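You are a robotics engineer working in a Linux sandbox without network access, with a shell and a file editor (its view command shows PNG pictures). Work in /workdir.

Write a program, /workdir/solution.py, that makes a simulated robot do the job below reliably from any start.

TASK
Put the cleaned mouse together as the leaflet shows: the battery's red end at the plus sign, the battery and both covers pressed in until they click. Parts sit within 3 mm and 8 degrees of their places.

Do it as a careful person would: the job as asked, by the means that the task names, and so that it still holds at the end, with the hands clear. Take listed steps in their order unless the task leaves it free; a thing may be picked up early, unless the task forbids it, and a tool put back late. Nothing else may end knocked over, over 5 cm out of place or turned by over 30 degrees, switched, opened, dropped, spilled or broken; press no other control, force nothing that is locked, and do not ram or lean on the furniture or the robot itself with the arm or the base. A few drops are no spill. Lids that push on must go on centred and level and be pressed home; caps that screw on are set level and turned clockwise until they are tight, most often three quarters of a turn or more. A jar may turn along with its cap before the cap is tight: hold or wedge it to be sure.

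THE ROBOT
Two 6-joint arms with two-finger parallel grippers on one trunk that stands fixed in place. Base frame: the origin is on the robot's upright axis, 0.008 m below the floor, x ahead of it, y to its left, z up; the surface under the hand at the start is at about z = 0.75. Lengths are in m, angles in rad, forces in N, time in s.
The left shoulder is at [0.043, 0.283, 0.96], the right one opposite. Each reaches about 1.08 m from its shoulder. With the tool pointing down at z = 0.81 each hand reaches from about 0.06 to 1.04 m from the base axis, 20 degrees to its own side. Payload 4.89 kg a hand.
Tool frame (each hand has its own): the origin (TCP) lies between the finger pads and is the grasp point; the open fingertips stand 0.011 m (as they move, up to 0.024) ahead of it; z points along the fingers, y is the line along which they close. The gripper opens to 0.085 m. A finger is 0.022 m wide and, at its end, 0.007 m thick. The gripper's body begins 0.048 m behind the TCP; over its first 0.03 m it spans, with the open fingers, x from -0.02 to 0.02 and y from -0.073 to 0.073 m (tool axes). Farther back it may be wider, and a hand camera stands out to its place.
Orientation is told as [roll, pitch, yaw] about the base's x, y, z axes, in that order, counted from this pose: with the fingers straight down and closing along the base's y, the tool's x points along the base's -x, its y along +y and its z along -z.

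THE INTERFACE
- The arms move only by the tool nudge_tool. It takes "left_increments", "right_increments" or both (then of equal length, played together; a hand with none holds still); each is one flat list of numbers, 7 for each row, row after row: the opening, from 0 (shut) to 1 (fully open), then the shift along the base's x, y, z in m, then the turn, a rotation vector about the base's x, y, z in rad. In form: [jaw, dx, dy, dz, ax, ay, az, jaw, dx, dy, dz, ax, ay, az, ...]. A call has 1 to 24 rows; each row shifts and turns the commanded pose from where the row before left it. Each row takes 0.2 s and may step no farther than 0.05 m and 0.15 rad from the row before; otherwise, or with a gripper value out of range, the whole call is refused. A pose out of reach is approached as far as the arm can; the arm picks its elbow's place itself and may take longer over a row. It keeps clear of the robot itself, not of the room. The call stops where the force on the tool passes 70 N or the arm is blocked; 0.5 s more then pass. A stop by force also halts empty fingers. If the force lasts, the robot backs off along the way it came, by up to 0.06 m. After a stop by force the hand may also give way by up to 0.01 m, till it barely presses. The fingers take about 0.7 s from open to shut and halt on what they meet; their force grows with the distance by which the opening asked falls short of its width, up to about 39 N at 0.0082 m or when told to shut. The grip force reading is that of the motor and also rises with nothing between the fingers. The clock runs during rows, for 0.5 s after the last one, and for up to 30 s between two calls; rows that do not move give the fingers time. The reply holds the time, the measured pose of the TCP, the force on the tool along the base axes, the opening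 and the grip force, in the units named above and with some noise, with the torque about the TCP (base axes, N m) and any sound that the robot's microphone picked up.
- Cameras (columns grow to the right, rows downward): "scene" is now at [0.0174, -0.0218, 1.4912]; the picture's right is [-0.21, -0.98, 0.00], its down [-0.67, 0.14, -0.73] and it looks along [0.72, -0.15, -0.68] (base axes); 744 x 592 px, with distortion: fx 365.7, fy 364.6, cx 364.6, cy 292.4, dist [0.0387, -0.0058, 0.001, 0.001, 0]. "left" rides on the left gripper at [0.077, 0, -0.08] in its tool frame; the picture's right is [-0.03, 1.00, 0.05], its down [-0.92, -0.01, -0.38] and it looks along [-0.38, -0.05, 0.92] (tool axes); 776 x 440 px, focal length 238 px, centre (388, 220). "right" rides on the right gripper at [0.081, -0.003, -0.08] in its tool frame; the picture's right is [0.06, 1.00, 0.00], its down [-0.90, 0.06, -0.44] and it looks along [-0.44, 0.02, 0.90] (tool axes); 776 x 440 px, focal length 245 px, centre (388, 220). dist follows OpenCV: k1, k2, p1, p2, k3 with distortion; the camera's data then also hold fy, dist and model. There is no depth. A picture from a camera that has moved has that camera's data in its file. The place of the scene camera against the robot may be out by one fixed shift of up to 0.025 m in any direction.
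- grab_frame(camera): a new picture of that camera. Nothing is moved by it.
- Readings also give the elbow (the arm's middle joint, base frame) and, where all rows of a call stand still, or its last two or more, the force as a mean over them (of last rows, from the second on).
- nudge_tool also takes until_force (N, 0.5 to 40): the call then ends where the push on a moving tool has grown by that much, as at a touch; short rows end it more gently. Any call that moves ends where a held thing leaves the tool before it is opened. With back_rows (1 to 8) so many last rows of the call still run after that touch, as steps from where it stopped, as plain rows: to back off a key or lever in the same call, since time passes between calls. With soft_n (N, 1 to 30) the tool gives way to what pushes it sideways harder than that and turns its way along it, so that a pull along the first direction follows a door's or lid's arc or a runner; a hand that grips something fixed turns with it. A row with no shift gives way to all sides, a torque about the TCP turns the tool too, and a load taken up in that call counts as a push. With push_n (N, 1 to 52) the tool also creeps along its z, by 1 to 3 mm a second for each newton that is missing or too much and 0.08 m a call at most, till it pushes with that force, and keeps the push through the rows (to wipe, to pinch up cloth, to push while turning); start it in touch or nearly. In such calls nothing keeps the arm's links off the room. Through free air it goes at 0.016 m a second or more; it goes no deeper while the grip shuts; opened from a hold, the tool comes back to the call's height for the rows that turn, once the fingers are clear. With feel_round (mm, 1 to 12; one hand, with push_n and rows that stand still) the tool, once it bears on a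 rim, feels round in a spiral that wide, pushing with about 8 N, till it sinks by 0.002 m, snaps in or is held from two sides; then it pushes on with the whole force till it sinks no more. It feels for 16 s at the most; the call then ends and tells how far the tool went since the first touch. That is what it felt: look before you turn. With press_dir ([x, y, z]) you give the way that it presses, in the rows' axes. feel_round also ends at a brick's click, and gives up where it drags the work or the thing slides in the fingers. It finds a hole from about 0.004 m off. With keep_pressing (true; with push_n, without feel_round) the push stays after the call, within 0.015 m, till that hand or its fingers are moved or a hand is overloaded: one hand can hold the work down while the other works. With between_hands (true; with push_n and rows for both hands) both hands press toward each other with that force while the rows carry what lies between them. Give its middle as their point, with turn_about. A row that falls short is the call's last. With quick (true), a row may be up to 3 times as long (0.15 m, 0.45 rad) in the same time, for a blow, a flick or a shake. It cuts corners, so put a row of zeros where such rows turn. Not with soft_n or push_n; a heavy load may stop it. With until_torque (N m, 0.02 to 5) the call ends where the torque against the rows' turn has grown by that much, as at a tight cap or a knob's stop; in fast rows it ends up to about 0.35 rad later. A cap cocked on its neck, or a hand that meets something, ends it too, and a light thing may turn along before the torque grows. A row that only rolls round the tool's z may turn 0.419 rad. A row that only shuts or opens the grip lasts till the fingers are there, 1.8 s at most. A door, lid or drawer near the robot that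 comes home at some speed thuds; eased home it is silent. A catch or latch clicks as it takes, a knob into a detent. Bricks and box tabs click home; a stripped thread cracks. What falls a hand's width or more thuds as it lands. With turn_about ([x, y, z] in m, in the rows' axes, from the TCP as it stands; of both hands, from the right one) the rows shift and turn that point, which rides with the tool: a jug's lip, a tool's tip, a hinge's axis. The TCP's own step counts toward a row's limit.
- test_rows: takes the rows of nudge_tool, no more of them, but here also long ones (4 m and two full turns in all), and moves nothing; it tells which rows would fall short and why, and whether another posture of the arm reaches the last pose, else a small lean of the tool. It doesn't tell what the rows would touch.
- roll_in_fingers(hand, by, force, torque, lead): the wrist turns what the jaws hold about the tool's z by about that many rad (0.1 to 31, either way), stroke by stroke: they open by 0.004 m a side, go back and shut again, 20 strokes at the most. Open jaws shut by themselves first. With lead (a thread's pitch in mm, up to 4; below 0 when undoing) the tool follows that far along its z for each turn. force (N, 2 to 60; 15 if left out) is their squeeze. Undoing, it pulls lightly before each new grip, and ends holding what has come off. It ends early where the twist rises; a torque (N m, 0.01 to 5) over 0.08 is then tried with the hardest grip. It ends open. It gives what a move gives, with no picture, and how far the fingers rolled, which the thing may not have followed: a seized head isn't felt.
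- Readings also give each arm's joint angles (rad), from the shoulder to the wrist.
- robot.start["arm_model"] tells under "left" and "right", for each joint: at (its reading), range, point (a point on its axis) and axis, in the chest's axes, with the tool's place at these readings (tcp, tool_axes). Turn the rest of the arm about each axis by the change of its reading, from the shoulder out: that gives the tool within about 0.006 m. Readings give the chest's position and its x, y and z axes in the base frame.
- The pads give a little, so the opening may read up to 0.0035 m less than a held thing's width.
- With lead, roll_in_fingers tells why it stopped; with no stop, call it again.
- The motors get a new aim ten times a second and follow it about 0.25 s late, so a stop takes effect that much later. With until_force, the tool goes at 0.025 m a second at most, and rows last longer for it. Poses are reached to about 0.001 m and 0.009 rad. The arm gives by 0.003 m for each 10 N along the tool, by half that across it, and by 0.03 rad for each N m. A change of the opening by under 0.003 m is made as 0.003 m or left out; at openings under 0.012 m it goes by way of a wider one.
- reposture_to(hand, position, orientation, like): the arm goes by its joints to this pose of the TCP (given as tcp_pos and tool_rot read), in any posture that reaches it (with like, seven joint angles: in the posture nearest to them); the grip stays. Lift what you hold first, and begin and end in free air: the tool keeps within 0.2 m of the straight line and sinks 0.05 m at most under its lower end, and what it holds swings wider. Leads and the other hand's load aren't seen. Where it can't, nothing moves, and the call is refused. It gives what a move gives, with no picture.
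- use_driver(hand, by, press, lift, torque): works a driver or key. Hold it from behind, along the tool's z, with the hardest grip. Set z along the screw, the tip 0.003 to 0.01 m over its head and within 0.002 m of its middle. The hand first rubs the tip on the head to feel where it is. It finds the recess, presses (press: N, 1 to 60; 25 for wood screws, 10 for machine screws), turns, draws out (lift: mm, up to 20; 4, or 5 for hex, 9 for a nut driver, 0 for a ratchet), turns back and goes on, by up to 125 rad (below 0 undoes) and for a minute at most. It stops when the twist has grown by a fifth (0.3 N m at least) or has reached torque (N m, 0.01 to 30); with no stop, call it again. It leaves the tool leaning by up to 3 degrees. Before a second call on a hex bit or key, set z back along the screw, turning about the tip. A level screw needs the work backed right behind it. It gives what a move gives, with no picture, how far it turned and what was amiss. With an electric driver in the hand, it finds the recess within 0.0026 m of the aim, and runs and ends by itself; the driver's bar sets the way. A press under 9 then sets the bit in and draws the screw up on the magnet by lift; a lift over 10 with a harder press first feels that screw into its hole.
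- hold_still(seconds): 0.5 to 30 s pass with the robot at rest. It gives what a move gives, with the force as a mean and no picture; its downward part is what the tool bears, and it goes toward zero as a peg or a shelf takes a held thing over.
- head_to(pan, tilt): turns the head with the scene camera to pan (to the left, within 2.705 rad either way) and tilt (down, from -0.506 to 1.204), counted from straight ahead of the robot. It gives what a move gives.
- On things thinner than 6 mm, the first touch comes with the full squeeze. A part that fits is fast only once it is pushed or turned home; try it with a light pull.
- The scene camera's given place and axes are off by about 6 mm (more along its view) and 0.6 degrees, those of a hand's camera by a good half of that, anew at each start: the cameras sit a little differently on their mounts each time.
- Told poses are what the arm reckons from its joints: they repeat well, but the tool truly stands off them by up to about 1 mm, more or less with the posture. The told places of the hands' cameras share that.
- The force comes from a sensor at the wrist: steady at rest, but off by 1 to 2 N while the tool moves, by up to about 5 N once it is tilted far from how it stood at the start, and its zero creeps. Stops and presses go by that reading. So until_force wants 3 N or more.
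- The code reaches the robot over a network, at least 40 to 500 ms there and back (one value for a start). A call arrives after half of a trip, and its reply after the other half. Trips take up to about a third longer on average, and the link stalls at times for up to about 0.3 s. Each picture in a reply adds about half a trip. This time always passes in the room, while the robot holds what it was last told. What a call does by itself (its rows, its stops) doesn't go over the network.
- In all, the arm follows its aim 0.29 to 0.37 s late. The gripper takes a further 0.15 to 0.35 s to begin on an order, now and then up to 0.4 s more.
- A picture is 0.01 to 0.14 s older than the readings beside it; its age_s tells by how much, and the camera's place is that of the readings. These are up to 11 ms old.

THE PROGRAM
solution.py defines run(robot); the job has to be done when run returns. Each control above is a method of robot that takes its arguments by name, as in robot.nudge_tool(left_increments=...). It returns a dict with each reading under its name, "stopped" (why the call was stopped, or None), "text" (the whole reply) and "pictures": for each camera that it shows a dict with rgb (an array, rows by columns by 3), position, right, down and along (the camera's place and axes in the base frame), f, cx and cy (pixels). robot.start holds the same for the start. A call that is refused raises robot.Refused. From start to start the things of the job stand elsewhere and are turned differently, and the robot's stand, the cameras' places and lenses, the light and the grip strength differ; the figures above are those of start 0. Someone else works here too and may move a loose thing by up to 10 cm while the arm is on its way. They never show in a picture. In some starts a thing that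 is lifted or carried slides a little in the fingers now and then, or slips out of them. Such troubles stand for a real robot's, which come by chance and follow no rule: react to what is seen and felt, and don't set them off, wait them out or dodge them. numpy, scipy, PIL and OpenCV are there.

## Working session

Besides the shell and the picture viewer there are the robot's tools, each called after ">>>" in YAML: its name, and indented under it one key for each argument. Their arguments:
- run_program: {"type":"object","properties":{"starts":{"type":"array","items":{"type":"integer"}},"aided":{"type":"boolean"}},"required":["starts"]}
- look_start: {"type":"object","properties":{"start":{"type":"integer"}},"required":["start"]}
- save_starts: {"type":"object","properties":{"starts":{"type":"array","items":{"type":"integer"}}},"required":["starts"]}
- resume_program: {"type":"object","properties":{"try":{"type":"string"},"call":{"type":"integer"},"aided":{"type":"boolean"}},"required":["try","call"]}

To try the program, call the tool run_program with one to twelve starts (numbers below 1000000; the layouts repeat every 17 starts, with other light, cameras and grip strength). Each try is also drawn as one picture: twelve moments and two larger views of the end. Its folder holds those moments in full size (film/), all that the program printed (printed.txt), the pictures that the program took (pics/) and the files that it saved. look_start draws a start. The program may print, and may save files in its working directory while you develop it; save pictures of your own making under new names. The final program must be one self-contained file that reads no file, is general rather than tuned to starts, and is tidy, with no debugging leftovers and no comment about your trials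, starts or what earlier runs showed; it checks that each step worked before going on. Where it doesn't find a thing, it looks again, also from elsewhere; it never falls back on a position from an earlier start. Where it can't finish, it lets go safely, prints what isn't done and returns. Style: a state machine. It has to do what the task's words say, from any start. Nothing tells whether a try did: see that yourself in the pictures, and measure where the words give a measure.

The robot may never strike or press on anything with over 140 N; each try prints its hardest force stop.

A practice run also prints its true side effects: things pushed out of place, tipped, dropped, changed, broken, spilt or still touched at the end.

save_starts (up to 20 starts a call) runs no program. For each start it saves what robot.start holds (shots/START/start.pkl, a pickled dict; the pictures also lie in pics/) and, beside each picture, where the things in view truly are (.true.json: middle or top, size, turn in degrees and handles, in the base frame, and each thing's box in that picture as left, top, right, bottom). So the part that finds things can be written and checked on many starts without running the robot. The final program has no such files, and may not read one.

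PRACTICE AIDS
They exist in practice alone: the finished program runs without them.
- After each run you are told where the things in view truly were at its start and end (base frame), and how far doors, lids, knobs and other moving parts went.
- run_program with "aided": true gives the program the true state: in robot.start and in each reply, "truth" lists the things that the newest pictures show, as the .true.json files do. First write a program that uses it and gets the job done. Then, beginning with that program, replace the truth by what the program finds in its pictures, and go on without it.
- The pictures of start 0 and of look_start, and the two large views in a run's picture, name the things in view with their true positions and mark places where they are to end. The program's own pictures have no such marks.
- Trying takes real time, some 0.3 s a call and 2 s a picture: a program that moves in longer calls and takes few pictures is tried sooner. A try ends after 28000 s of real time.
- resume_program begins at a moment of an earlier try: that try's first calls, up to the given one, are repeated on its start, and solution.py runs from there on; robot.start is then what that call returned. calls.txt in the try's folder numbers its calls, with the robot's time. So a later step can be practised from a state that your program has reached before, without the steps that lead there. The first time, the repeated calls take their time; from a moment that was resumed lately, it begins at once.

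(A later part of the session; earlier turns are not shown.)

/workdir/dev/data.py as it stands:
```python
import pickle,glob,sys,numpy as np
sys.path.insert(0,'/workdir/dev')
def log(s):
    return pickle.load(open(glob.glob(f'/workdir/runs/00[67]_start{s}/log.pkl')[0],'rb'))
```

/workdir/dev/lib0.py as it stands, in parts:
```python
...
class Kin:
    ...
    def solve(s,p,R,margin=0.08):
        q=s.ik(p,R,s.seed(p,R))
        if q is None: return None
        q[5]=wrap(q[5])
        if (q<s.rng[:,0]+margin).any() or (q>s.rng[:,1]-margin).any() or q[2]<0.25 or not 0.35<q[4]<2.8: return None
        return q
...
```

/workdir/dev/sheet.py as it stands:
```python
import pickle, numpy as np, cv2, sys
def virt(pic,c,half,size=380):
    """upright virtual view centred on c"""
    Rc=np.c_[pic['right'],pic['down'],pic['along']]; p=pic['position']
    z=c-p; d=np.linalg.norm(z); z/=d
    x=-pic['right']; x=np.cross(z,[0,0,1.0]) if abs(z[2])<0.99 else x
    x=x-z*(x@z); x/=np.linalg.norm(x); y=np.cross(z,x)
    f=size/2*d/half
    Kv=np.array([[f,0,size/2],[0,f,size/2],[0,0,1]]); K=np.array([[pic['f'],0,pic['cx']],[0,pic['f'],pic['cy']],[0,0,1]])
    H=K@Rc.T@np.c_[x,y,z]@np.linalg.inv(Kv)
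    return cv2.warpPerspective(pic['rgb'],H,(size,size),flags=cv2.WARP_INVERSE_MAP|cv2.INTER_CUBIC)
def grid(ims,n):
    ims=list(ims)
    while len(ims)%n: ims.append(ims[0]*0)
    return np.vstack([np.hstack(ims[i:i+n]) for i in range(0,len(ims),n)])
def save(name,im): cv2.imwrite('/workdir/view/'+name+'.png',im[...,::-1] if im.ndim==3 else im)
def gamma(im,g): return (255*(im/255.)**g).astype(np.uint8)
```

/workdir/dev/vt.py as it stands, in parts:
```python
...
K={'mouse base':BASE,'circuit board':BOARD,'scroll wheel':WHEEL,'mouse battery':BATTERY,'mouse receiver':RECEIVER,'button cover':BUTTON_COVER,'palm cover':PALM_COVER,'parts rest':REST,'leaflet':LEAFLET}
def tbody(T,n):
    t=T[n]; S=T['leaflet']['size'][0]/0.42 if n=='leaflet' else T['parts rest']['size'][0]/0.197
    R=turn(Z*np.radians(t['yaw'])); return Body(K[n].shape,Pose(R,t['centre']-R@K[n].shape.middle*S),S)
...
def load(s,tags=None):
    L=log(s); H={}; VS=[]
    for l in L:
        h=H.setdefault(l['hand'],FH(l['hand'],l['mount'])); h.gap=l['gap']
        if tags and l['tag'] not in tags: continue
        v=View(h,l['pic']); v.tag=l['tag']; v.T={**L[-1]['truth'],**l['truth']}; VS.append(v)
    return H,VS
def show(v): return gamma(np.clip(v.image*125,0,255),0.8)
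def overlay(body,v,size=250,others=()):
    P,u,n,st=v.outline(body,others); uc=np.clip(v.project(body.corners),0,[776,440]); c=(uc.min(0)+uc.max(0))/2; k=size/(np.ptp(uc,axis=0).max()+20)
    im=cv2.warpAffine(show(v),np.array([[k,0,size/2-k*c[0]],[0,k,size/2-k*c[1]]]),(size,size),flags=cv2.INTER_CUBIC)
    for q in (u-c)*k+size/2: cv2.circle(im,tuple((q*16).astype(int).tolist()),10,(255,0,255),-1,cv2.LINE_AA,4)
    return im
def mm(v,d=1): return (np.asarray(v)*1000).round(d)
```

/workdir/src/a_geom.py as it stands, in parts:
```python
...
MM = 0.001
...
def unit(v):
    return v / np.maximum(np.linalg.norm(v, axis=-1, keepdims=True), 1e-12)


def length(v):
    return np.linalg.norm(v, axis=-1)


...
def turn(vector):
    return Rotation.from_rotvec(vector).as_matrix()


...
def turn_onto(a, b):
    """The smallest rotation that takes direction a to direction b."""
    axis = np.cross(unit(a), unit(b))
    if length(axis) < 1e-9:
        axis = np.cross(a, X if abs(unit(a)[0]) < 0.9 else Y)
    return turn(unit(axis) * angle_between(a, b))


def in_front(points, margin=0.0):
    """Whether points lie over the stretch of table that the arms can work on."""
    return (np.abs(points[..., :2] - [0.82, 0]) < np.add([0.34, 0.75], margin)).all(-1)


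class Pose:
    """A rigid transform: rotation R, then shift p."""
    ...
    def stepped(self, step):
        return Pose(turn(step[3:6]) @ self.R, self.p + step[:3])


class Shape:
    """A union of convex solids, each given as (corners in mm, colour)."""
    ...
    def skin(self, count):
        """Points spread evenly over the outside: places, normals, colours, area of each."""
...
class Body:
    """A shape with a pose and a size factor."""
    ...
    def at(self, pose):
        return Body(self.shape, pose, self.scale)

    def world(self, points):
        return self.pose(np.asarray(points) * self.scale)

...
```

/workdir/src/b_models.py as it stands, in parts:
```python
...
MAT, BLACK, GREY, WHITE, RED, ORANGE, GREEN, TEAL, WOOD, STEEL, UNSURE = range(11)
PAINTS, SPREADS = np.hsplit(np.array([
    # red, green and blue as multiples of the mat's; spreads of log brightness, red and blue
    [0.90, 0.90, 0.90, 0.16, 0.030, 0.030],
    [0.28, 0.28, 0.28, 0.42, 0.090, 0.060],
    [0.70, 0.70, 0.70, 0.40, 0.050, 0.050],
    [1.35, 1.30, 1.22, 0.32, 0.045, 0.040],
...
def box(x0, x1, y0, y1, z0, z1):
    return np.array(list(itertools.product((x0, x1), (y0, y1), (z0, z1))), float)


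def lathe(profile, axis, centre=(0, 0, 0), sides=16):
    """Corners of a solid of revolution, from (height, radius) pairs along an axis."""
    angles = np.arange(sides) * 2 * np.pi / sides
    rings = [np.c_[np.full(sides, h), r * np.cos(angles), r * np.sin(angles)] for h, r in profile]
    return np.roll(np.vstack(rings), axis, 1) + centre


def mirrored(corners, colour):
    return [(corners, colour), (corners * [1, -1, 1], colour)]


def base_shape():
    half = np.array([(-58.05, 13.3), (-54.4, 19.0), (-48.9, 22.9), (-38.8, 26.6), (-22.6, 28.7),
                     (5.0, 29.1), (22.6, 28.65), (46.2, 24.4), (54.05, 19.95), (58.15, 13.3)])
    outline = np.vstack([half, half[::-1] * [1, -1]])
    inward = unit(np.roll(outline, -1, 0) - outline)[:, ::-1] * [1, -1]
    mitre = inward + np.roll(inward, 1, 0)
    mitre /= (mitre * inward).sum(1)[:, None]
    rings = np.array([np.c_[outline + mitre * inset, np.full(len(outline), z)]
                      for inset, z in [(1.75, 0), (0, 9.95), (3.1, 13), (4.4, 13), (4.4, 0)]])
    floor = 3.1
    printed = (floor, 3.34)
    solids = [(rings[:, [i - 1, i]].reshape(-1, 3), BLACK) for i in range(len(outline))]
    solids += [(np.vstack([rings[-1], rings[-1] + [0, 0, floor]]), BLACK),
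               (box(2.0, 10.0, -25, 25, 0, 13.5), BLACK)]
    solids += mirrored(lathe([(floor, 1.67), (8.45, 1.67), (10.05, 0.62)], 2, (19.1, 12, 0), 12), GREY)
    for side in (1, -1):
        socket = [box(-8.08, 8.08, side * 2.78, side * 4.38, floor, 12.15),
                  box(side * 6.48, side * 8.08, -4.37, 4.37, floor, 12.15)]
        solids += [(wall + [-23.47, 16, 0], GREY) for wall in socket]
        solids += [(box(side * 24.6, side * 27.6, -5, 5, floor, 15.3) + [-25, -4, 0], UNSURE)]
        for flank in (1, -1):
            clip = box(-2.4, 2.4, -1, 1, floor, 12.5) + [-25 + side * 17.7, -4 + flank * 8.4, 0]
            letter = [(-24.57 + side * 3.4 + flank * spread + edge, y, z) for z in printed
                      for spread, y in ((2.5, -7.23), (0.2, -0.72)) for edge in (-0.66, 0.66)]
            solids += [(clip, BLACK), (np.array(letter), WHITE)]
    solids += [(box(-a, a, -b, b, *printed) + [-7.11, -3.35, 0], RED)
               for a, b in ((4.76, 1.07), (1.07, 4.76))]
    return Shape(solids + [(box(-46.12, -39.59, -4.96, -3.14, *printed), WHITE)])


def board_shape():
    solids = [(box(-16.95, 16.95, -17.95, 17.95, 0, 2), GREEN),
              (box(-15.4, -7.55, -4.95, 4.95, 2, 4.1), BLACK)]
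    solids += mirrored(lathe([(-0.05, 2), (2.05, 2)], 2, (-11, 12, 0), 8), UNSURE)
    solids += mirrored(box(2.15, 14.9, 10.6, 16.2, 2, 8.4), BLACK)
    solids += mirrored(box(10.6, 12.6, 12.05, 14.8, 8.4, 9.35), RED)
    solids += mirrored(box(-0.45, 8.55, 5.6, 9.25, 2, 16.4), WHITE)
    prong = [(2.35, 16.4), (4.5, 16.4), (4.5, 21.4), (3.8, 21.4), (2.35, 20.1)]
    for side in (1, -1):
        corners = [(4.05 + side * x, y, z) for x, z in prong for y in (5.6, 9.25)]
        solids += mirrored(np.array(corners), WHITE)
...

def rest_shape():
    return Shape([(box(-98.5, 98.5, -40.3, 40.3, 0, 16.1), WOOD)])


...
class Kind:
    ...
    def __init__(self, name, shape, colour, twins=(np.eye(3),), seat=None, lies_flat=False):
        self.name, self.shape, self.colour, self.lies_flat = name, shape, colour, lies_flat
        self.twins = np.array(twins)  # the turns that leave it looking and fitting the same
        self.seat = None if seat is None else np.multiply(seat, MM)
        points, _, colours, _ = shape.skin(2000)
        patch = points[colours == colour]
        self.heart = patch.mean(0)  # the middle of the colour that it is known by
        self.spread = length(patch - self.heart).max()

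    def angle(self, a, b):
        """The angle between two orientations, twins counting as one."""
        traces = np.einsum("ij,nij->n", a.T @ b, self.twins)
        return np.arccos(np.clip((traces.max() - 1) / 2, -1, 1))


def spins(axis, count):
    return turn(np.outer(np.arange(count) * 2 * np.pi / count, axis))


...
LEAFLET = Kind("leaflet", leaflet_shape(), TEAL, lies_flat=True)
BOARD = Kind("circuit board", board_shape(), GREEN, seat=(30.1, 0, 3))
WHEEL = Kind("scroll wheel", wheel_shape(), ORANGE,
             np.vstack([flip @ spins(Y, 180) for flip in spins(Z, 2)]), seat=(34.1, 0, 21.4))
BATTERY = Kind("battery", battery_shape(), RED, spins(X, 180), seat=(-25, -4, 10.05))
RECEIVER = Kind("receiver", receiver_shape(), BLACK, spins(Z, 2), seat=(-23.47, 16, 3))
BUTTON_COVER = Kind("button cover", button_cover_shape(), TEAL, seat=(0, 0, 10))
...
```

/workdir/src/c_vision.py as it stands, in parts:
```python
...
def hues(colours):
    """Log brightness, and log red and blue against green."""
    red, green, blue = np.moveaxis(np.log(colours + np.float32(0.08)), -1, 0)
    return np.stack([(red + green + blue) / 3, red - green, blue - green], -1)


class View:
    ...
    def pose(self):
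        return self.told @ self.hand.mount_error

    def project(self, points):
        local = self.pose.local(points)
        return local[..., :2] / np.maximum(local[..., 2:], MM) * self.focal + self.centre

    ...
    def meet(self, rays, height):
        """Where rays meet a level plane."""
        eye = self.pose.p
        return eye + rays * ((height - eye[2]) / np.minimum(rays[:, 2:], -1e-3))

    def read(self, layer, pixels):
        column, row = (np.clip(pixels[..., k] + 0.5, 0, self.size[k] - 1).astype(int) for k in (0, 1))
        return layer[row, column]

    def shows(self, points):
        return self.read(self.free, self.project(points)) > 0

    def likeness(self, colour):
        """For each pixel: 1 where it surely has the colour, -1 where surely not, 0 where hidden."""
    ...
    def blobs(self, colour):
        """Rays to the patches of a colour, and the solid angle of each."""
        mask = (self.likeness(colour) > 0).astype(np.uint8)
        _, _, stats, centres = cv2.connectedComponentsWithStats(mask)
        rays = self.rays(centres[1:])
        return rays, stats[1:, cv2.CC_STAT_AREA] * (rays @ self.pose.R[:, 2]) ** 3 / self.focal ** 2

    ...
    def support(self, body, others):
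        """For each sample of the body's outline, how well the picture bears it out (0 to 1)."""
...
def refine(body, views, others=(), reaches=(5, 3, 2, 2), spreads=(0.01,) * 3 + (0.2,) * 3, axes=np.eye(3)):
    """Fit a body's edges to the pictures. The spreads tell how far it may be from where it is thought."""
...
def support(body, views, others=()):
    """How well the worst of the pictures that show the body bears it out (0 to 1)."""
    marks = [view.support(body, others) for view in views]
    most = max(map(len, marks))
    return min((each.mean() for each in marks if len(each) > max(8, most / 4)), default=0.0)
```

```bash
cd /workdir && export OMP_NUM_THREADS=1 OPENBLAS_NUM_THREADS=1 && python3 - <<'E'
s=open('src/b_models.py').read()
a=s.index("def base_shape"); b=s.index("def rest_shape")
s=s[:a]+'''def base_shape():
    half = np.array([(-58.15, 13.1), (-54.55, 18.85), (-49.0, 22.95), (-38.8, 26.6), (-22.75, 28.8),
                     (4.8, 29.2), (22.75, 28.75), (46.2, 24.45), (54.1, 19.65), (58.2, 13.2)])
    outline = np.vstack([half, half[::-1] * [1, -1]])
    inward = unit(np.roll(outline, -1, 0) - outline)[:, ::-1] * [1, -1]
    mitre = inward + np.roll(inward, 1, 0)
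    mitre /= (mitre * inward).sum(1)[:, None]
    rings = np.array([np.c_[outline + mitre * inset, np.full(len(outline), z)]
                      for inset, z in [(1.95, 0), (0, 3.1), (0, 9.9), (3.1, 13), (4.4, 13), (4.4, 0)]])
    floor = 3.0
    printed = (floor, 3.5)
    solids = [(rings[:, [i - 1, i]].reshape(-1, 3), BLACK) for i in range(len(outline))]
    solids += [(np.vstack([rings[-1], rings[-1] + [0, 0, floor]]), BLACK),
               (box(2, 10, -25, 25, 0, 13.2), BLACK)]
    solids += mirrored(lathe([(floor, 1.67), (8, 1.67)], 2, (19.05, 12, 0), 8), UNSURE)
    solids += mirrored(lathe([(8, 1.67), (9.95, 0.75)], 2, (19.05, 12, 0), 12), GREY)
    for side in (1, -1):
        for heights, colour in (((floor, 11.75), BLACK), ((11.75, 11.8), GREY)):
            socket = [box(-8.12, 8.12, side * 2.67, side * 4.4, *heights),
                      box(side * 6.39, side * 8.12, -4.39, 4.39, *heights)]
            solids += [(wall + [-23.5, 16, 0], colour) for wall in socket]
        solids += [(box(side * 24.6, side * 27.6, -5, 5, floor, 14.6) + [-25, -4, 0], UNSURE)]
        for flank in (1, -1):
            clip = box(-2.4, 2.4, -1, 1, floor, 12.5) + [-25 + side * 17.7, -4 + flank * 8.4, 0]
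            letter = [(-24.58 + side * 3.42 + flank * spread + edge, y, z) for z in printed
                      for spread, y in ((2.41, -7.03), (0.2, -0.82)) for edge in (-0.62, 0.62)]
            solids += [(clip, BLACK), (np.array(letter), WHITE)]
    plus = [(box(-a, a, -b, b, *printed) + [-7.1, -3.32, 0], RED) for a, b in ((4.63, 1.04), (1.04, 4.63))]
    return Shape([*solids, *plus, (box(-45.95, -39.75, -4.82, -3.2, *printed), WHITE)])


def board_shape():
    solids = [(box(-17, 17, -18, 18, 0, 2), GREEN), (box(-15.45, -7.5, -5, 5, 2, 4.05), BLACK)]
    solids += mirrored(lathe([(-0.01, 2), (2.01, 2)], 2, (-11, 12, 0), 8), UNSURE)
    solids += mirrored(box(2.15, 14.85, 10.55, 16.15, 2, 8.5), BLACK)
    solids += mirrored(box(10.6, 12.6, 12.05, 14.8, 8.5, 9.4), RED)
    solids += mirrored(box(-0.45, 8.55, 5.6, 9.2, 2, 16.4), WHITE)
    prong = [(2.4, 16.4), (4.5, 16.4), (4.5, 21.3), (3.8, 21.3), (2.4, 20.05)]
    for side in (1, -1):
        corners = [(4.05 + side * x, y, z) for x, z in prong for y in (5.6, 9.2)]
        solids += mirrored(np.array(corners), WHITE)
    return Shape(solids)


def wheel_shape():
    tyre = lathe([(-3.5, 9.4), (-1.95, 11), (1.95, 11), (3.5, 9.4)], 1, sides=32)
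    return Shape([(tyre, ORANGE), *mirrored(lathe([(3.5, 3), (5, 3)], 1), WHITE),
                  *mirrored(lathe([(5, 2), (9.5, 2)], 1), WHITE)])


def battery_shape():
    return Shape([(lathe([(-24.9, 6.45), (-24.35, 7), (8.05, 7)], 0, sides=32), WHITE),
                  (lathe([(8.05, 7), (22.95, 7), (23.5, 6.45)], 0, sides=32), RED),
                  (lathe([(23.5, 5.5), (25.05, 2.6)], 0), UNSURE),
                  (lathe([(-24.95, 5.5), (-24.9, 5.5)], 0), UNSURE)])


def receiver_shape():
    cap = [box(-7.1, 7.1, -2.65, 2.65, 12.6, 19.85), box(-6.55, 6.55, -3.2, 3.2, 12.6, 19.85),
           box(-6.55, 6.55, -2.65, 2.65, 12.05, 20.4)]
    return Shape([(np.vstack(cap), BLACK), (box(-6, 6, -2.25, 2.25, 0, 12.05), STEEL)])


def dome(sections):
    """Corners of a cover, from (x, height) pairs."""
    angles = np.linspace(0, np.pi, 25)
    across = np.r_[1, np.sign(np.cos(angles)) * np.abs(np.cos(angles)) ** 0.755, -1]
    rings = []
    for x, height in sections:
        half_width = 28.75 * (1 - abs(x / 59.5) ** 3.2) ** (1 / 3.2)
        up = np.r_[0, 4.85 + (height - 4.85) * np.abs(np.sin(angles)) ** 0.755, 0]
        rings.append(np.c_[np.full(len(up), x), half_width * across, up])
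    return np.vstack(rings)


def button_cover_shape():
    sections = [(6.1, 26.65), (14, 25.25), (22.7, 23.2), (30, 21.1), (38, 18.4),
                (45.3, 15.6), (50, 13.55), (53.5, 11.85), (56, 10.55), (57.9, 9.5)]
    slot = [(x, y, height + z) for x, height in sections[2:6] for y in (-4.6, 4.6) for z in (-0.25, 0.03)]
    return Shape([(dome(sections), TEAL), (np.array(slot), BLACK)])


def palm_cover_shape():
    sections = [(-57.95, 11.5), (-56, 13.95), (-53, 17.0), (-49, 20.0), (-44, 22.45),
                (-38, 24.35), (-30, 26.25), (-22, 27.45), (-13, 28.0), (-4, 27.85), (5.7, 26.75)]
    return Shape([(dome(sections), TEAL)])


'''+s[b:]
s=s.replace("box(-98.5, 98.5, -40.3, 40.3, 0, 16.1)","box(-98, 98, -40, 40, 0, 16)").replace("seat=(30.1, 0, 3)","seat=(30.05, 0, 3)").replace("seat=(-25, -4, 10.05)","seat=(-25, -4, 10)").replace("seat=(-23.47, 16, 3)","seat=(-23.5, 16, 3)")
s=s.replace('''        points, _, colours, _ = shape.skin(2000)
        patch = points[colours == colour]
        self.heart = patch.mean(0)  # the middle of the colour that it is known by
        self.spread = length(patch - self.heart).max()
''','''        points, _, colours, _ = shape.skin(2000)
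        patch = ConvexHull(points[colours == colour])
        self.heart = patch.points.mean(0)  # the middle of the colour that it is known by
        self.patch_area = patch.area / 4  # as seen from a side, on average
''')
open('src/b_models.py','w').write(s)
E
cat >> src/c_vision.py <<'E'
def sightings(views, colour, area, low, high):
    """Places between two heights where several pictures show a patch of a colour, likeliest first."""
    eyes, rays, fits, owners = [], [], [], []
    for index, view in enumerate(views):
        directions, angles = view.blobs(colour)
        places = view.meet(directions, (low + high) / 2)
        misfit = np.log(angles * length(places - view.pose.p) ** 2 / area)
        for ray, size in zip(*(each[in_front(places) & (abs(misfit) < 1.5)] for each in (directions, misfit))):
            eyes.append(view.pose.p)
            rays.append(ray)
            fits.append(np.exp(-0.5 * size ** 2))
            owners.append(index)
    if not rays:
        return []
    eyes, rays, fits, owners = map(np.array, (eyes, rays, fits, owners))
    across = np.eye(3) - rays[:, :, None] * rays[:, None]
    pulls = np.einsum("nij,nj->ni", across, eyes)
    a, b = np.nonzero((owners[:, None] < owners) | np.eye(len(rays), dtype=bool))
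    level = 1e-3 * np.outer(Z, Z)
    places = np.linalg.solve(across[a] + across[b] + level,
                             (pulls[a] + pulls[b] + level[2] * (low + high) / 2)[..., None])[..., 0]
    places = places[in_front(places) & (places[:, 2] > low) & (places[:, 2] < high)]
    slack = 0.004 + 0.2 * np.sqrt(area)
    votes = fits * np.exp(-0.5 * (length(np.cross(places[:, None] - eyes, rays)) / slack) ** 2)
    shown = sum(view.shows(places) for view in views)
    found = []
    while len(places) and len(found) < 8:
        tally = sum(votes[:, owners == index].max(1) for index in set(owners)) - 0.2 * shown
        best = tally.argmax()
        if tally[best] < 0.05:
            break
        found.append(places[best])
        votes[:, votes[best] > 0.1 * fits] = 0
    return found


@functools.lru_cache(maxsize=None)
def orientations(lies_flat):
    """Orientations to try: the upright ones, and an even spread of all others."""
    steps = np.arange(90) + 0.5
    heights, around = 1 - 2 * steps / len(steps), steps * np.pi * (3 - np.sqrt(5))
    ups = np.c_[np.sqrt(1 - heights ** 2)[:, None] * np.c_[np.cos(around), np.sin(around)], heights]
    return np.vstack([spins(Z, 72), *(spins(Z, 20) @ turn_onto(up, Z) for up in ups if not lies_flat)])


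def merit(body, views, others):
    """How much of the pictures a body explains, by its areas and by its edges."""
    area = np.mean([view.overlap(body, body.pose.R[None], body.pose.p[None], 1500)[0] for view in views])
    edges = np.concatenate([view.support(body, others) for view in views])
    return np.sqrt(max(area, 0)) * (edges.mean() if len(edges) else 0)


def recognise(kind, scale, place, views, table, others=()):
    """The best fit of a thing whose colour shows at a place, however it lies."""
    body = Body(kind.shape, Pose(), scale)
    rim = kind.shape.corners[ConvexHull(kind.shape.corners).vertices] * scale

    def plausibility(rotations, places):
        lowest = (rotations[:, 2] @ rim.T).min(1) + places[:, 2] - table
        on_table = np.exp(-0.5 * (lowest / 0.002) ** 2)
        return 1 + 0.05 * on_table * (1 + (rotations[:, 2, 2] > 0.995)) + 0.1 * np.clip(lowest / 0.002 + 1, -5, 0)

    def score(rotations, places):
        overlap = sum(view.overlap(body, rotations, places) for view in views)
        return overlap + abs(overlap) * (plausibility(rotations, places) - 1)

    def distinct(order, rotations, count):
        kept = []
        for index in order[:20 * count]:
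            if len(kept) < count and all(kind.angle(rotations[index], rotations[k]) > 0.4 for k in kept):
                kept.append(index)
        return kept

    rotations = orientations(kind.lies_flat)
    order = np.argsort(-score(rotations, place - rotations @ kind.heart * scale))
    rotations = rotations[distinct(order, rotations, 20) + distinct(order[order < 72], rotations, 6)]
    hearts, count = np.tile(place, (len(rotations), 1)), len(rotations)
    random = np.random.default_rng(0)
    for size in (1, 0.8, 0.6, 0.4, 0.3, 0.2):
        jolts = random.normal(0, size, (40, 6)) * (np.arange(40) > 0)[:, None]
        turns = turn(jolts[:, 3:] * 0.12 * (Z if kind.lies_flat else 1))[:, None] @ rotations
        moved = hearts + jolts[:, None, :3] * (MM + 0.05 * np.sqrt(kind.patch_area))
        scores = score(turns.reshape(-1, 3, 3), (moved - turns @ kind.heart * scale).reshape(-1, 3))
        best = scores.reshape(-1, count).argmax(0), np.arange(count)
        rotations, hearts, scores = turns[best], moved[best], scores.reshape(-1, count)[best]
    fits = [refine(body.at(Pose(rotations[k], hearts[k] - rotations[k] @ kind.heart * scale)), views, others,
                   (7, 5, 3, 2)) for k in distinct(np.argsort(-scores), rotations, 2 if kind.lies_flat else 5)]
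    return max(fits, key=lambda fit: merit(fit, views, others) * plausibility(fit.pose.R[None], fit.pose.p[None])[0])


E
cat > dev/t_close.py <<'E'
exec(open('/workdir/dev/vt.py').read())
CAL=pickle.load(open('dev/cal.pkl','rb')); SC=pickle.load(open('dev/sc.pkl','rb')); ims=[]
for s in map(int,sys.argv[1:] or range(17,34)):
    H,VS=load(s,list(K)); z0=SC['z',s]
    for h in H.values(): h.mount_error=Pose().stepped(CAL[s,h.name])
    for n,k in K.items():
        vs=[v for v in VS if v.tag==n]
        if not vs: continue
        b0=tbody(vs[-1].T,n); t=time.time()
        P=sightings(vs,k.colour,k.patch_area*SC[s]**2,z0-0.005,z0+0.045); P2=[p for p in P if length(p-b0.middle)<0.025]
        if not P2: print(s,n,'NOT SIGHTED',len(P)); continue
        b=recognise(k,SC[s],P2[0],vs,z0); a=np.degrees(k.angle(b.pose.R,b0.pose.R)); sup=support(b,vs)
        print(s,n.ljust(15),len(P),mm(b.middle-b0.middle),'ang %.1f sup %.2f'%(a,sup),'%.1fs'%(time.time()-t),'<<<<' if a>4 or sup<0.55 else '',flush=True)
        if a>4 or sup<0.55: ims+=[overlay(b,v,170) for v in vs]
if ims: save('a',grid(ims,9))
E
time python3 dev/t_close.py
```

```text
17 mouse base      5 [-0.4 -0.3 -0.9] ang 0.4 sup 0.95 0.5s 
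17 circuit board   1 [-0.9 -0.6  0.3] ang 0.7 sup 0.88 0.6s 
17 scroll wheel    4 [-0.3 -0.5 -0.1] ang 0.5 sup 0.89 0.3s 
17 mouse battery   1 [-0.5  0.2 -0.7] ang 0.9 sup 0.93 0.4s 
17 mouse receiver  8 [-0.  -0.3 -0.6] ang 0.6 sup 0.82 0.5s 
17 button cover    2 [-0.4  0.4 -0.9] ang 0.8 sup 0.91 0.7s 
17 palm cover      2 [-0.4  0.6 -0.2] ang 0.7 sup 0.83 0.6s 
18 mouse base      5 [ 0.4 -0.2 -0.5] ang 0.2 sup 0.92 0.5s 
18 circuit board   1 [ 0.4  0.  -0.2] ang 0.4 sup 0.91 0.6s 
18 scroll wheel    1 [0.5 0.1 0.7] ang 0.7 sup 0.95 0.3s 
18 mouse battery   1 [-0.1 -0.1  0.2] ang 0.9 sup 0.90 0.4s 
18 mouse receiver  8 [ 0.4  0.6 -0.5] ang 1.1 sup 0.82 0.5s 
18 button cover    3 [0.7 0.2 4.9] ang 0.4 sup 0.86 0.6s 
18 palm cover      2 [ 0.3 -0.3  5.6] ang 1.2 sup 0.61 0.5s 
19 mouse base      1 [-0.7 -0.1 -0.2] ang 0.6 sup 0.90 0.5s 
19 circuit board   1 [0.2 0.3 3.4] ang 0.6 sup 0.86 0.6s 
19 scroll wheel    3 [-0.1 -0.1 -0.4] ang 0.7 sup 0.85 0.3s 
19 mouse battery   3 [-0.3 -0.8 -0.5] ang 0.7 sup 0.93 0.4s 
19 mouse receiver  8 [-0.9 -0.1  0. ] ang 0.8 sup 0.92 0.5s 
19 button cover    1 [-0.4 -0.3 -1.2] ang 0.4 sup 0.96 0.6s 
19 palm cover      2 [-0.5 -0.5 -0.5] ang 0.9 sup 0.91 0.6s 
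20 mouse base      3 [-0.  -0.  -0.4] ang 0.6 sup 0.86 0.5s 
20 circuit board   1 [-0.2  0.8 -0.4] ang 42.3 sup 0.80 0.7s <<<<
20 scroll wheel    1 [0.4 0.6 0.1] ang 1.0 sup 0.89 0.3s 
20 mouse battery   1 [-0.4 -0.3 -0.3] ang 31.6 sup 0.92 0.4s <<<<
20 mouse receiver  8 [ 0.1  0.5 -0. ] ang 1.0 sup 0.82 0.5s 
20 button cover    2 [  4.3   4.9 -12.1] ang 179.3 sup 0.33 0.5s <<<<
20 palm cover      3 [-3.  -3.6  2.9] ang 2.0 sup 0.03 0.5s <<<<
21 mouse base      5 [ 0.5 -1.1  0.5] ang 0.4 sup 0.90 0.5s 
21 circuit board   1 [ 0.2 -0.2  4.7] ang 0.4 sup 0.88 0.6s 
21 scroll wheel    1 [ 1.1 -0.1  0.2] ang 0.6 sup 0.91 0.4s 
21 mouse battery   1 [0.2 0.1 4.6] ang 0.7 sup 0.95 0.4s 
21 mouse receiver  8 [0.4 0.3 5.1] ang 1.0 sup 0.86 0.5s 
21 button cover    4 [-0.2 -1.4 -0.1] ang 0.4 sup 0.93 0.6s 
21 palm cover      2 [ 0.6 -0.6  0.5] ang 0.8 sup 0.80 0.5s 
22 mouse base      3 [0.2 0.  0.7] ang 0.3 sup 0.88 0.5s 
22 circuit board   1 [-0.6  0.6  0.5] ang 0.4 sup 0.89 0.6s 
22 scroll wheel    2 [ 1.2 -0.8  1.4] ang 54.8 sup 0.99 0.4s <<<<
22 mouse battery   2 [ 0.3 -0.8  0.6] ang 0.7 sup 0.96 0.4s 
22 mouse receiver  8 [-0.6  0.4  0.6] ang 3.2 sup 0.73 0.5s 
22 button cover    2 [ 0.  -0.7  0.3] ang 0.4 sup 0.87 0.5s 
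22 palm cover      2 [ 0.  -0.2 -0.3] ang 0.2 sup 0.85 0.5s 
23 mouse base      5 [-0.9 -0.7 -0.1] ang 0.4 sup 0.89 0.5s 
23 circuit board   1 [-0.5 -0.5  0.3] ang 0.7 sup 0.89 0.6s 
23 scroll wheel    1 [-0.9 -0.1 -0. ] ang 0.5 sup 0.93 0.3s 
23 mouse battery   1 [-0.3 -0.5 -0.9] ang 0.9 sup 0.94 0.4s 
23 mouse receiver  8 [-0.4 -1.  -0.7] ang 1.4 sup 0.90 0.5s 
23 button cover    1 [-3.8  1.9 -1. ] ang 0.9 sup 0.84 0.5s 
23 palm cover      3 [3.8 0.6 0.6] ang 0.4 sup 0.77 0.5s 
24 mouse base      3 [-0.7  0.7 -0.4] ang 0.1 sup 0.90 0.5s 
24 circuit board   1 [0.4 2.5 0.5] ang 0.2 sup 0.82 0.6s 
24 scroll wheel    1 [0.9 2.5 0.4] ang 0.7 sup 0.92 0.3s 
24 mouse battery   1 [-1.  -0.7 -0.2] ang 0.9 sup 0.93 0.4s 
24 mouse receiver  8 [0.9 2.4 0.2] ang 0.5 sup 0.87 0.5s 
24 button cover    2 [-0.5  0.4 -0.6] ang 0.4 sup 0.88 0.6s 
24 palm cover      2 [-0.2 -0.2 -0. ] ang 0.5 sup 0.92 0.5s 
25 mouse base      5 [ 0.3 -0.2 -0.3] ang 0.2 sup 0.93 0.5s 
25 circuit board   1 [-0.9  4.8  1.6] ang 0.5 sup 0.86 0.7s 
25 scroll wheel    1 [-0.8  4.   1.8] ang 0.8 sup 0.79 0.4s 
25 mouse battery   2 [-0.2  0.4 -1. ] ang 0.5 sup 0.91 0.4s 
25 mouse receiver  8 [ 0.3 -0.4 -0.7] ang 0.4 sup 0.95 0.5s 
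25 button cover    1 [-0.1  0.2 -0.5] ang 0.5 sup 0.89 0.6s 
25 palm cover      3 [-0.3  0.2 -1.1] ang 0.4 sup 0.92 0.5s 
26 mouse base      3 [-0.1 -0.2 -0.9] ang 0.3 sup 0.78 0.5s 
26 circuit board   1 [0.3 0.4 0.3] ang 3.6 sup 0.85 0.6s 
26 scroll wheel    3 [ 0.3 -0.2  0.4] ang 1.6 sup 0.87 0.4s 
26 mouse battery   1 [ 0.3  0.2 -0.1] ang 16.5 sup 0.92 0.4s <<<<
26 mouse receiver  8 [ 0.5 -0.2 -0.4] ang 1.1 sup 0.88 0.5s 
26 button cover    3 [-0.8  0.3  2.1] ang 0.6 sup 0.88 0.6s 
26 palm cover      2 [-0.3  0.1  2.6] ang 1.3 sup 0.78 0.5s 
27 mouse base      5 [-0.6  0.2 -0.3] ang 0.3 sup 0.78 0.5s 
27 circuit board   2 [-8.  -0.9 -4.9] ang 164.9 sup 0.13 0.6s <<<<
27 scroll wheel    2 [0.3 0.6 0.9] ang 1.2 sup 0.90 0.3s 
27 mouse battery   1 [-0.3  0.4  0.7] ang 1.7 sup 0.95 0.4s 
27 mouse receiver  8 [ 1.1 -0.  -0.3] ang 0.3 sup 0.91 0.5s 
27 button cover    3 [ 1.  -0.3 -0.6] ang 0.3 sup 0.85 0.6s 
27 palm cover      4 [ 0.6 -0.5  0.1] ang 1.9 sup 0.85 0.6s 
28 mouse base      1 [-0.1 -0.2  0.3] ang 0.2 sup 0.92 0.5s 
28 circuit board   1 [-0.7  0.3 -0. ] ang 0.4 sup 0.94 0.6s 
28 scroll wheel    1 [0.1 0.3 0.3] ang 0.9 sup 0.93 0.3s 
28 mouse battery   1 [0.3 0.3 0.1] ang 0.3 sup 0.93 0.4s 
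28 mouse receiver  5 [-0.7  0.1  0.4] ang 3.9 sup 0.74 0.5s 
28 button cover    4 [-0.5  0.  -0.2] ang 0.6 sup 0.81 0.6s 
28 palm cover      2 [ 0.   0.8 -1.2] ang 1.4 sup 0.90 0.5s 
29 mouse base      1 [-0.1 -0.7 -0.5] ang 0.5 sup 0.87 0.5s 
29 circuit board   1 [-0.1 -0.6 -0.2] ang 0.2 sup 0.88 0.6s 
29 scroll wheel    1 [ 0.5 -0.3  0.4] ang 0.3 sup 0.86 0.3s 
29 mouse battery   1 [0.5 0.2 0.6] ang 0.4 sup 0.91 0.4s 
29 mouse receiver  8 [ 0.  -0.1  0.5] ang 0.9 sup 0.88 0.5s 
29 button cover    2 [-0.5 -0.3  0.7] ang 0.4 sup 0.91 0.6s 
29 palm cover      2 [ 0.4 -0.9 -0.1] ang 0.6 sup 0.92 0.5s 
30 mouse base      1 [ 0.6 -0.8  0.8] ang 0.4 sup 0.88 0.5s 
30 circuit board   1 [ 0.8 -0.3  1.4] ang 0.4 sup 0.86 0.7s 
30 scroll wheel    2 [ 1.2 -0.5  1.6] ang 2.3 sup 0.65 0.3s 
30 mouse battery   1 [ 1.1 -0.7  0.7] ang 1.3 sup 0.90 0.4s 
30 mouse receiver  8 [ 0.7 -1.   0.9] ang 0.4 sup 0.78 0.5s 
30 button cover    3 [ 0.1 -1.5  0.7] ang 0.5 sup 0.87 0.6s 
30 palm cover      2 [ 0.7 -1.2  0.1] ang 0.2 sup 0.90 0.5s 
31 mouse base      2 [ 0.  -0.2 -0. ] ang 0.4 sup 0.92 0.5s 
31 circuit board   1 [-1.5 -1.   1.8] ang 0.4 sup 0.93 0.6s 
31 scroll wheel    1 [-0.2 -0.6  0.1] ang 0.7 sup 0.82 0.3s 
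31 mouse battery   1 [-2.2  1.1  1.6] ang 1.0 sup 0.94 0.4s 
31 mouse receiver  8 [-2.4 -1.   1.8] ang 0.7 sup 0.75 0.5s 
31 button cover    1 [-0.5  0.2 -0.9] ang 0.5 sup 0.85 0.6s 
31 palm cover      2 [ 0.  -0.1 -0.5] ang 0.7 sup 0.80 0.5s 
32 mouse base      2 [-0.   0.4 -0.2] ang 0.5 sup 0.92 0.5s 
32 circuit board   1 [ 0.4 -0.   0.3] ang 0.5 sup 0.92 0.6s 
32 scroll wheel    1 [ 0.2  0.4 -0. ] ang 0.9 sup 0.80 0.4s 
32 mouse battery   2 [-0.1  0.4 -0.4] ang 0.3 sup 0.95 0.4s 
32 mouse receiver  5 [-0.3  0.1 -0.4] ang 0.4 sup 0.88 0.5s 
32 button cover    3 [-0.   0.2  4.3] ang 0.6 sup 0.84 0.6s 
32 palm cover      2 [0.7 0.2 4.2] ang 0.4 sup 0.79 0.6s 
33 mouse base      6 [-0.7  0.1 -0.5] ang 0.4 sup 0.78 0.5s 
33 circuit board NOT SIGHTED 0
33 scroll wheel    2 [-0.3  0.2 -0.7] ang 0.7 sup 0.93 0.4s 
33 mouse battery   1 [-0.3 -0.3  0.5] ang 0.4 sup 0.93 0.4s 
33 mouse receiver  8 [ 1.5  1.1 -0.4] ang 0.6 sup 0.87 0.5s 
33 button cover    1 [-0.5  0.7 -0.2] ang 0.7 sup 0.74 0.5s 
33 palm cover      2 [-0.6 -0.7 -0.6] ang 0.6 sup 0.76 0.5s 
real	1m4.436s
user	1m3.781s
sys	0m0.760s
```

```bash
cd /workdir && export OMP_NUM_THREADS=1 OPENBLAS_NUM_THREADS=1 && cat > dev/t_x.py <<'E'
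exec(open('/workdir/dev/vt.py').read())
ims=[]
for s,n in ((20,'button cover'),(33,'circuit board')):
    H,VS=load(s,[n])
    ims+=[cv2.resize(show(v),None,fx=.66,fy=.66) for v in VS]+[cv2.resize(np.dstack([(v.likeness(K[n].colour)*127+127).astype(np.uint8)]*3),None,fx=.66,fy=.66) for v in VS]
    for v in VS:
        b=tbody(v.T,n); print(np.median(v.read(v.hues,v.project(b.world(b.shape.skin(400)[0][b.shape.skin(400)[2]==K[n].colour]))),0), hues(PAINTS[K[n].colour]))
save('b',grid(ims,3))
E
python3 dev/t_x.py
```

```text
[-0.31860563 -0.5798111  -0.0572811 ] [-0.35172835 -0.6257059   0.02298959]
[-0.3145187  -0.49271396 -0.05476979] [-0.35172835 -0.6257059   0.02298959]
[-0.3059122  -0.5111221  -0.06014877] [-0.35172835 -0.6257059   0.02298959]
[-0.59723455 -0.15365547  0.05657417] [-0.6879611  -0.5452271  -0.40546513]
[ 0.04987201  0.01070763 -0.06749576] [-0.6879611  -0.5452271  -0.40546513]
[-0.42128095 -0.09002984 -0.08078051] [-0.6879611  -0.5452271  -0.40546513]
```

View /workdir/view/b.png

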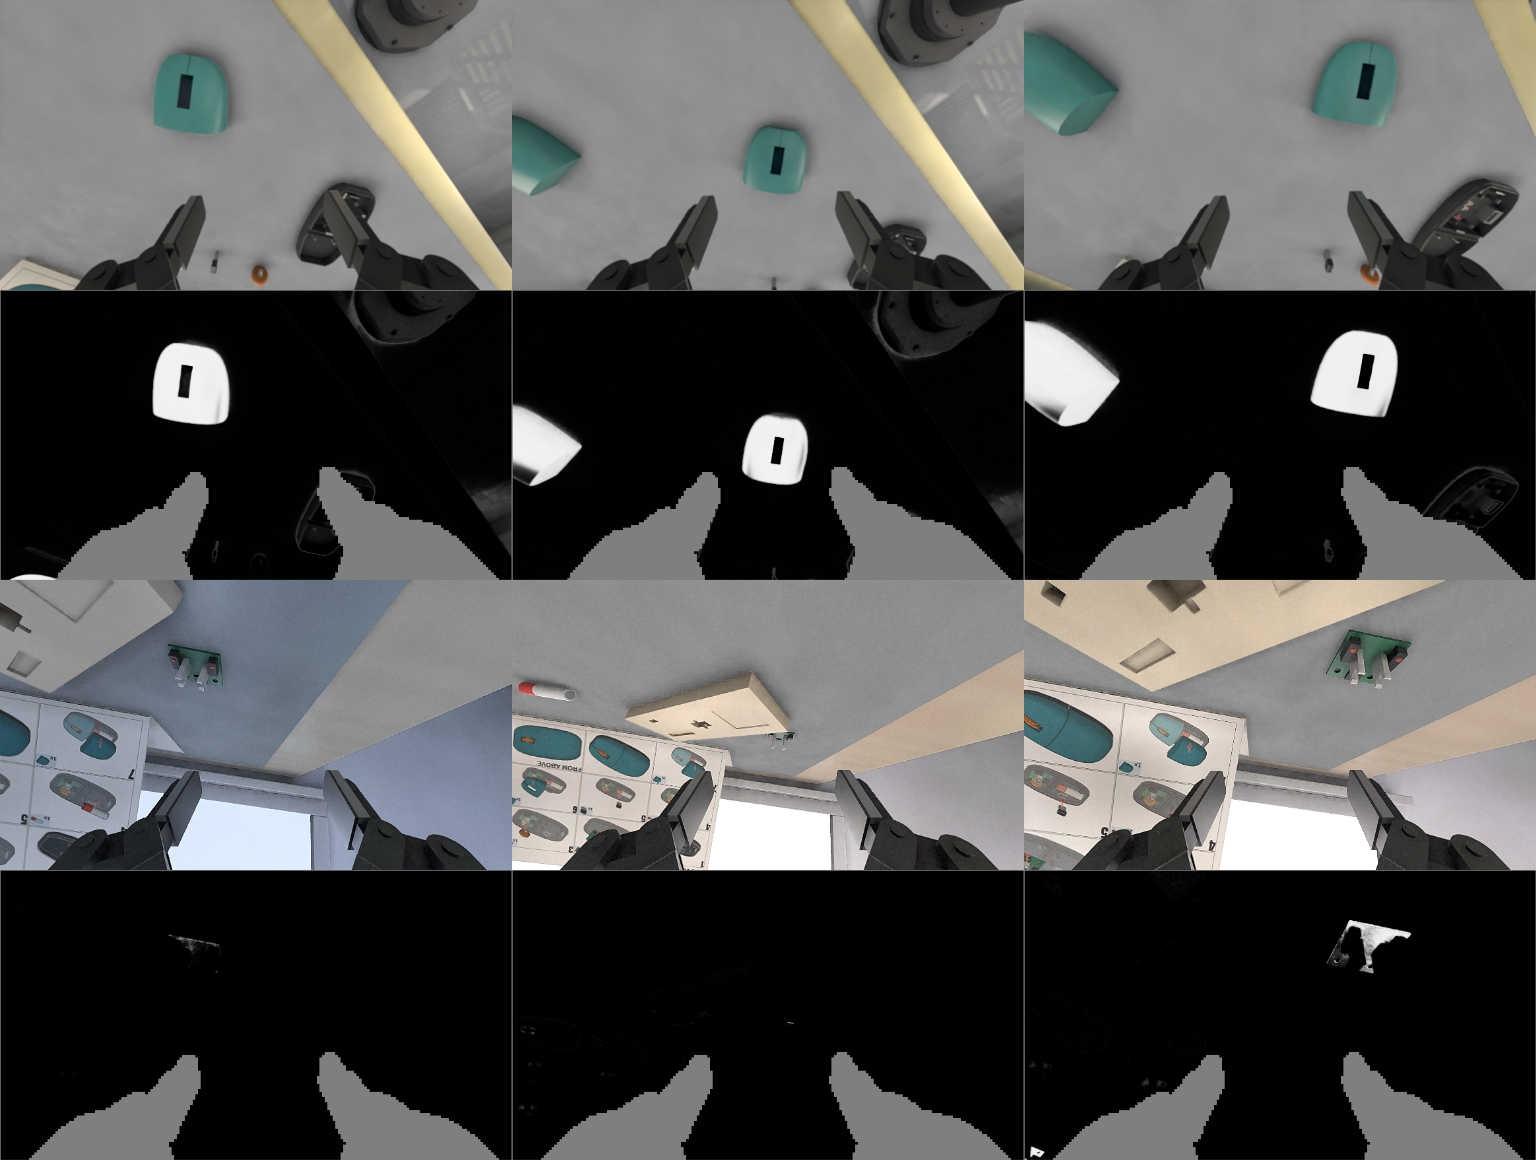

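View /workdir/view/a.png

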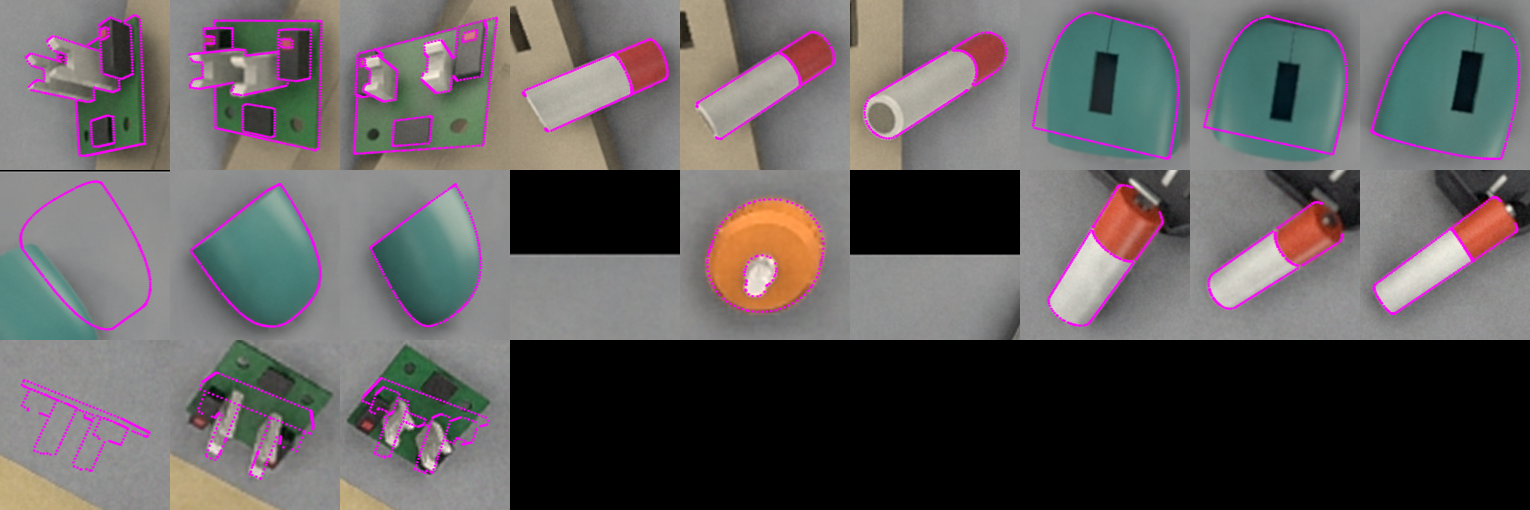

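```bash
cd /workdir && export OMP_NUM_THREADS=1 OPENBLAS_NUM_THREADS=1 && cat > dev/t_x.py <<'E'
exec(open('/workdir/dev/vt.py').read())
for s in (18,22,29,31,33):
    L=log(s); H,VS=load(s)
    for hn in H:
        c=np.array([(l['pic']['rgb'][100,388]+1e-9)/(v.image[100,388]+1e-9) for l,v in zip(L,VS) if l['hand']==hn])
        print(s,hn,c[:,1].round().astype(int)); print('   r',np.log(c[:,0]/c[:,1]).round(2)); print('   b',np.log(c[:,2]/c[:,1]).round(2))
E
python3 dev/t_x.py
```

```text
18 left [110 110 101  94  88  85  80  80  86  87  87  95  92  85 105 103 100 101 100  99 105 102 101  89  99  95]
   r [-0.04 -0.05 -0.05 -0.04 -0.05 -0.05 -0.05 -0.05 -0.05 -0.05 -0.05 -0.05 -0.05 -0.06 -0.04 -0.04 -0.04 -0.04 -0.04 -0.04 -0.04 -0.05 -0.05 -0.05 -0.05 -0.05]
   b [0.04 0.03 0.04 0.04 0.06 0.05 0.05 0.06 0.05 0.05 0.05 0.04 0.05 0.06 0.03 0.03 0.03 0.03 0.04 0.04 0.05 0.05 0.05 0.04 0.05 0.05]
18 right [78 98 84 75 81 78 91 88 87 81]
   r [0.01 0.03 0.05 0.01 0.05 0.04 0.04 0.05 0.05 0.05]
   b [0.05 0.04 0.05 0.05 0.05 0.06 0.06 0.04 0.05 0.05]
22 left [ 94  99 108 112 116 112 124 106  89 110]
   r [-0.09 -0.09 -0.08 -0.08 -0.08 -0.08 -0.08 -0.07 -0.07 -0.08]
   b [-0.02 -0.01 -0.02 -0.01 -0.01 -0.01 -0.01 -0.01 -0.01 -0.01]
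22 right [ 90  95 110  99 104  85  91  97  81  95 103  95 103 107 109  99 107 103  94  94 102 111 104 106 101 101]
   r [-0.12 -0.12 -0.11 -0.11 -0.11 -0.1  -0.11 -0.1  -0.11 -0.1  -0.11 -0.11 -0.11 -0.11 -0.1  -0.1  -0.11 -0.11 -0.11 -0.1  -0.12 -0.11 -0.11 -0.11 -0.11 -0.11]
   b [0.02 0.01 0.01 0.02 0.02 0.01 0.01 0.01 0.01 0.02 0.01 0.01 0.01 0.01 0.01 0.01 0.01 0.02 0.01 0.01 0.03 0.03 0.02 0.01 0.01 0.02]
29 left [ 96  89  94 105  89  91  81  93  96  91  87  89  93  94 103 100 109 106 111 105  96  90  88  94  93  90  99  94  92]
   r [0.03 0.02 0.03 0.03 0.03 0.03 0.03 0.03 0.03 0.03 0.03 0.03 0.03 0.03 0.03 0.03 0.03 0.03 0.03 0.03 0.03 0.04 0.04 0.04 0.04 0.04 0.04 0.04 0.03]
   b [0.06 0.08 0.07 0.06 0.08 0.08 0.07 0.07 0.08 0.08 0.09 0.08 0.09 0.08 0.07 0.08 0.07 0.07 0.07 0.07 0.07 0.07 0.07 0.06 0.06 0.06 0.07 0.07 0.07]
29 right [ 73  78 100  76  87  92  85]
   r [-0.05 -0.05 -0.04 -0.05 -0.04 -0.04 -0.05]
   b [0.06 0.06 0.04 0.06 0.04 0.04 0.05]
31 left [126 133 145 145 127 135 125 159 151 134 117 151 125]
   r [-0.03 -0.04 -0.04 -0.04 -0.04 -0.04 -0.04 -0.04 -0.04 -0.03 -0.03 -0.03 -0.03]
   b [0.05 0.06 0.02 0.02 0.03 0.03 0.03 0.02 0.02 0.02 0.02 0.02 0.02]
31 right [115 117 129 134 116 124 100 115 125 106 114 129 131 124 142 117 137 133 139 130 131 118 119]
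   r [0.   0.   0.01 0.   0.01 0.01 0.01 0.01 0.01 0.01 0.01 0.01 0.01 0.01 0.01 0.01 0.01 0.01 0.01 0.   0.   0.01 0.  ]
   b [0.2  0.2  0.18 0.18 0.18 0.18 0.18 0.18 0.18 0.18 0.18 0.18 0.18 0.18 0.18 0.18 0.18 0.18 0.18 0.18 0.18 0.18 0.18]
33 left [104 112 101  98 127  98  97 100  95  98]
   r [-0.08 -0.08 -0.07 -0.07  0.06 -0.07 -0.07 -0.07 -0.08 -0.07]
   b [-0.   -0.01 -0.04 -0.03 -0.2  -0.04 -0.04 -0.04 -0.01 -0.04]
33 right [97 80 81 84 72 81 73 64 74 66 73 77 79 78 80 74 84 78 75 81 76 81 81 71 76 85]
   r [-0.01 -0.   -0.   -0.01 -0.01  0.    0.01 -0.    0.   -0.    0.   -0.   -0.   -0.   -0.    0.    0.   -0.    0.    0.   -0.01 -0.01 -0.01 -0.02 -0.01 -0.01]
   b [-0.01 -0.01 -0.01 -0.   -0.   -0.   -0.   -0.01 -0.01 -0.   -0.01 -0.01 -0.01 -0.01 -0.01 -0.01 -0.01 -0.01 -0.01 -0.01 -0.01 -0.01 -0.01 -0.01 -0.   -0.01]
```

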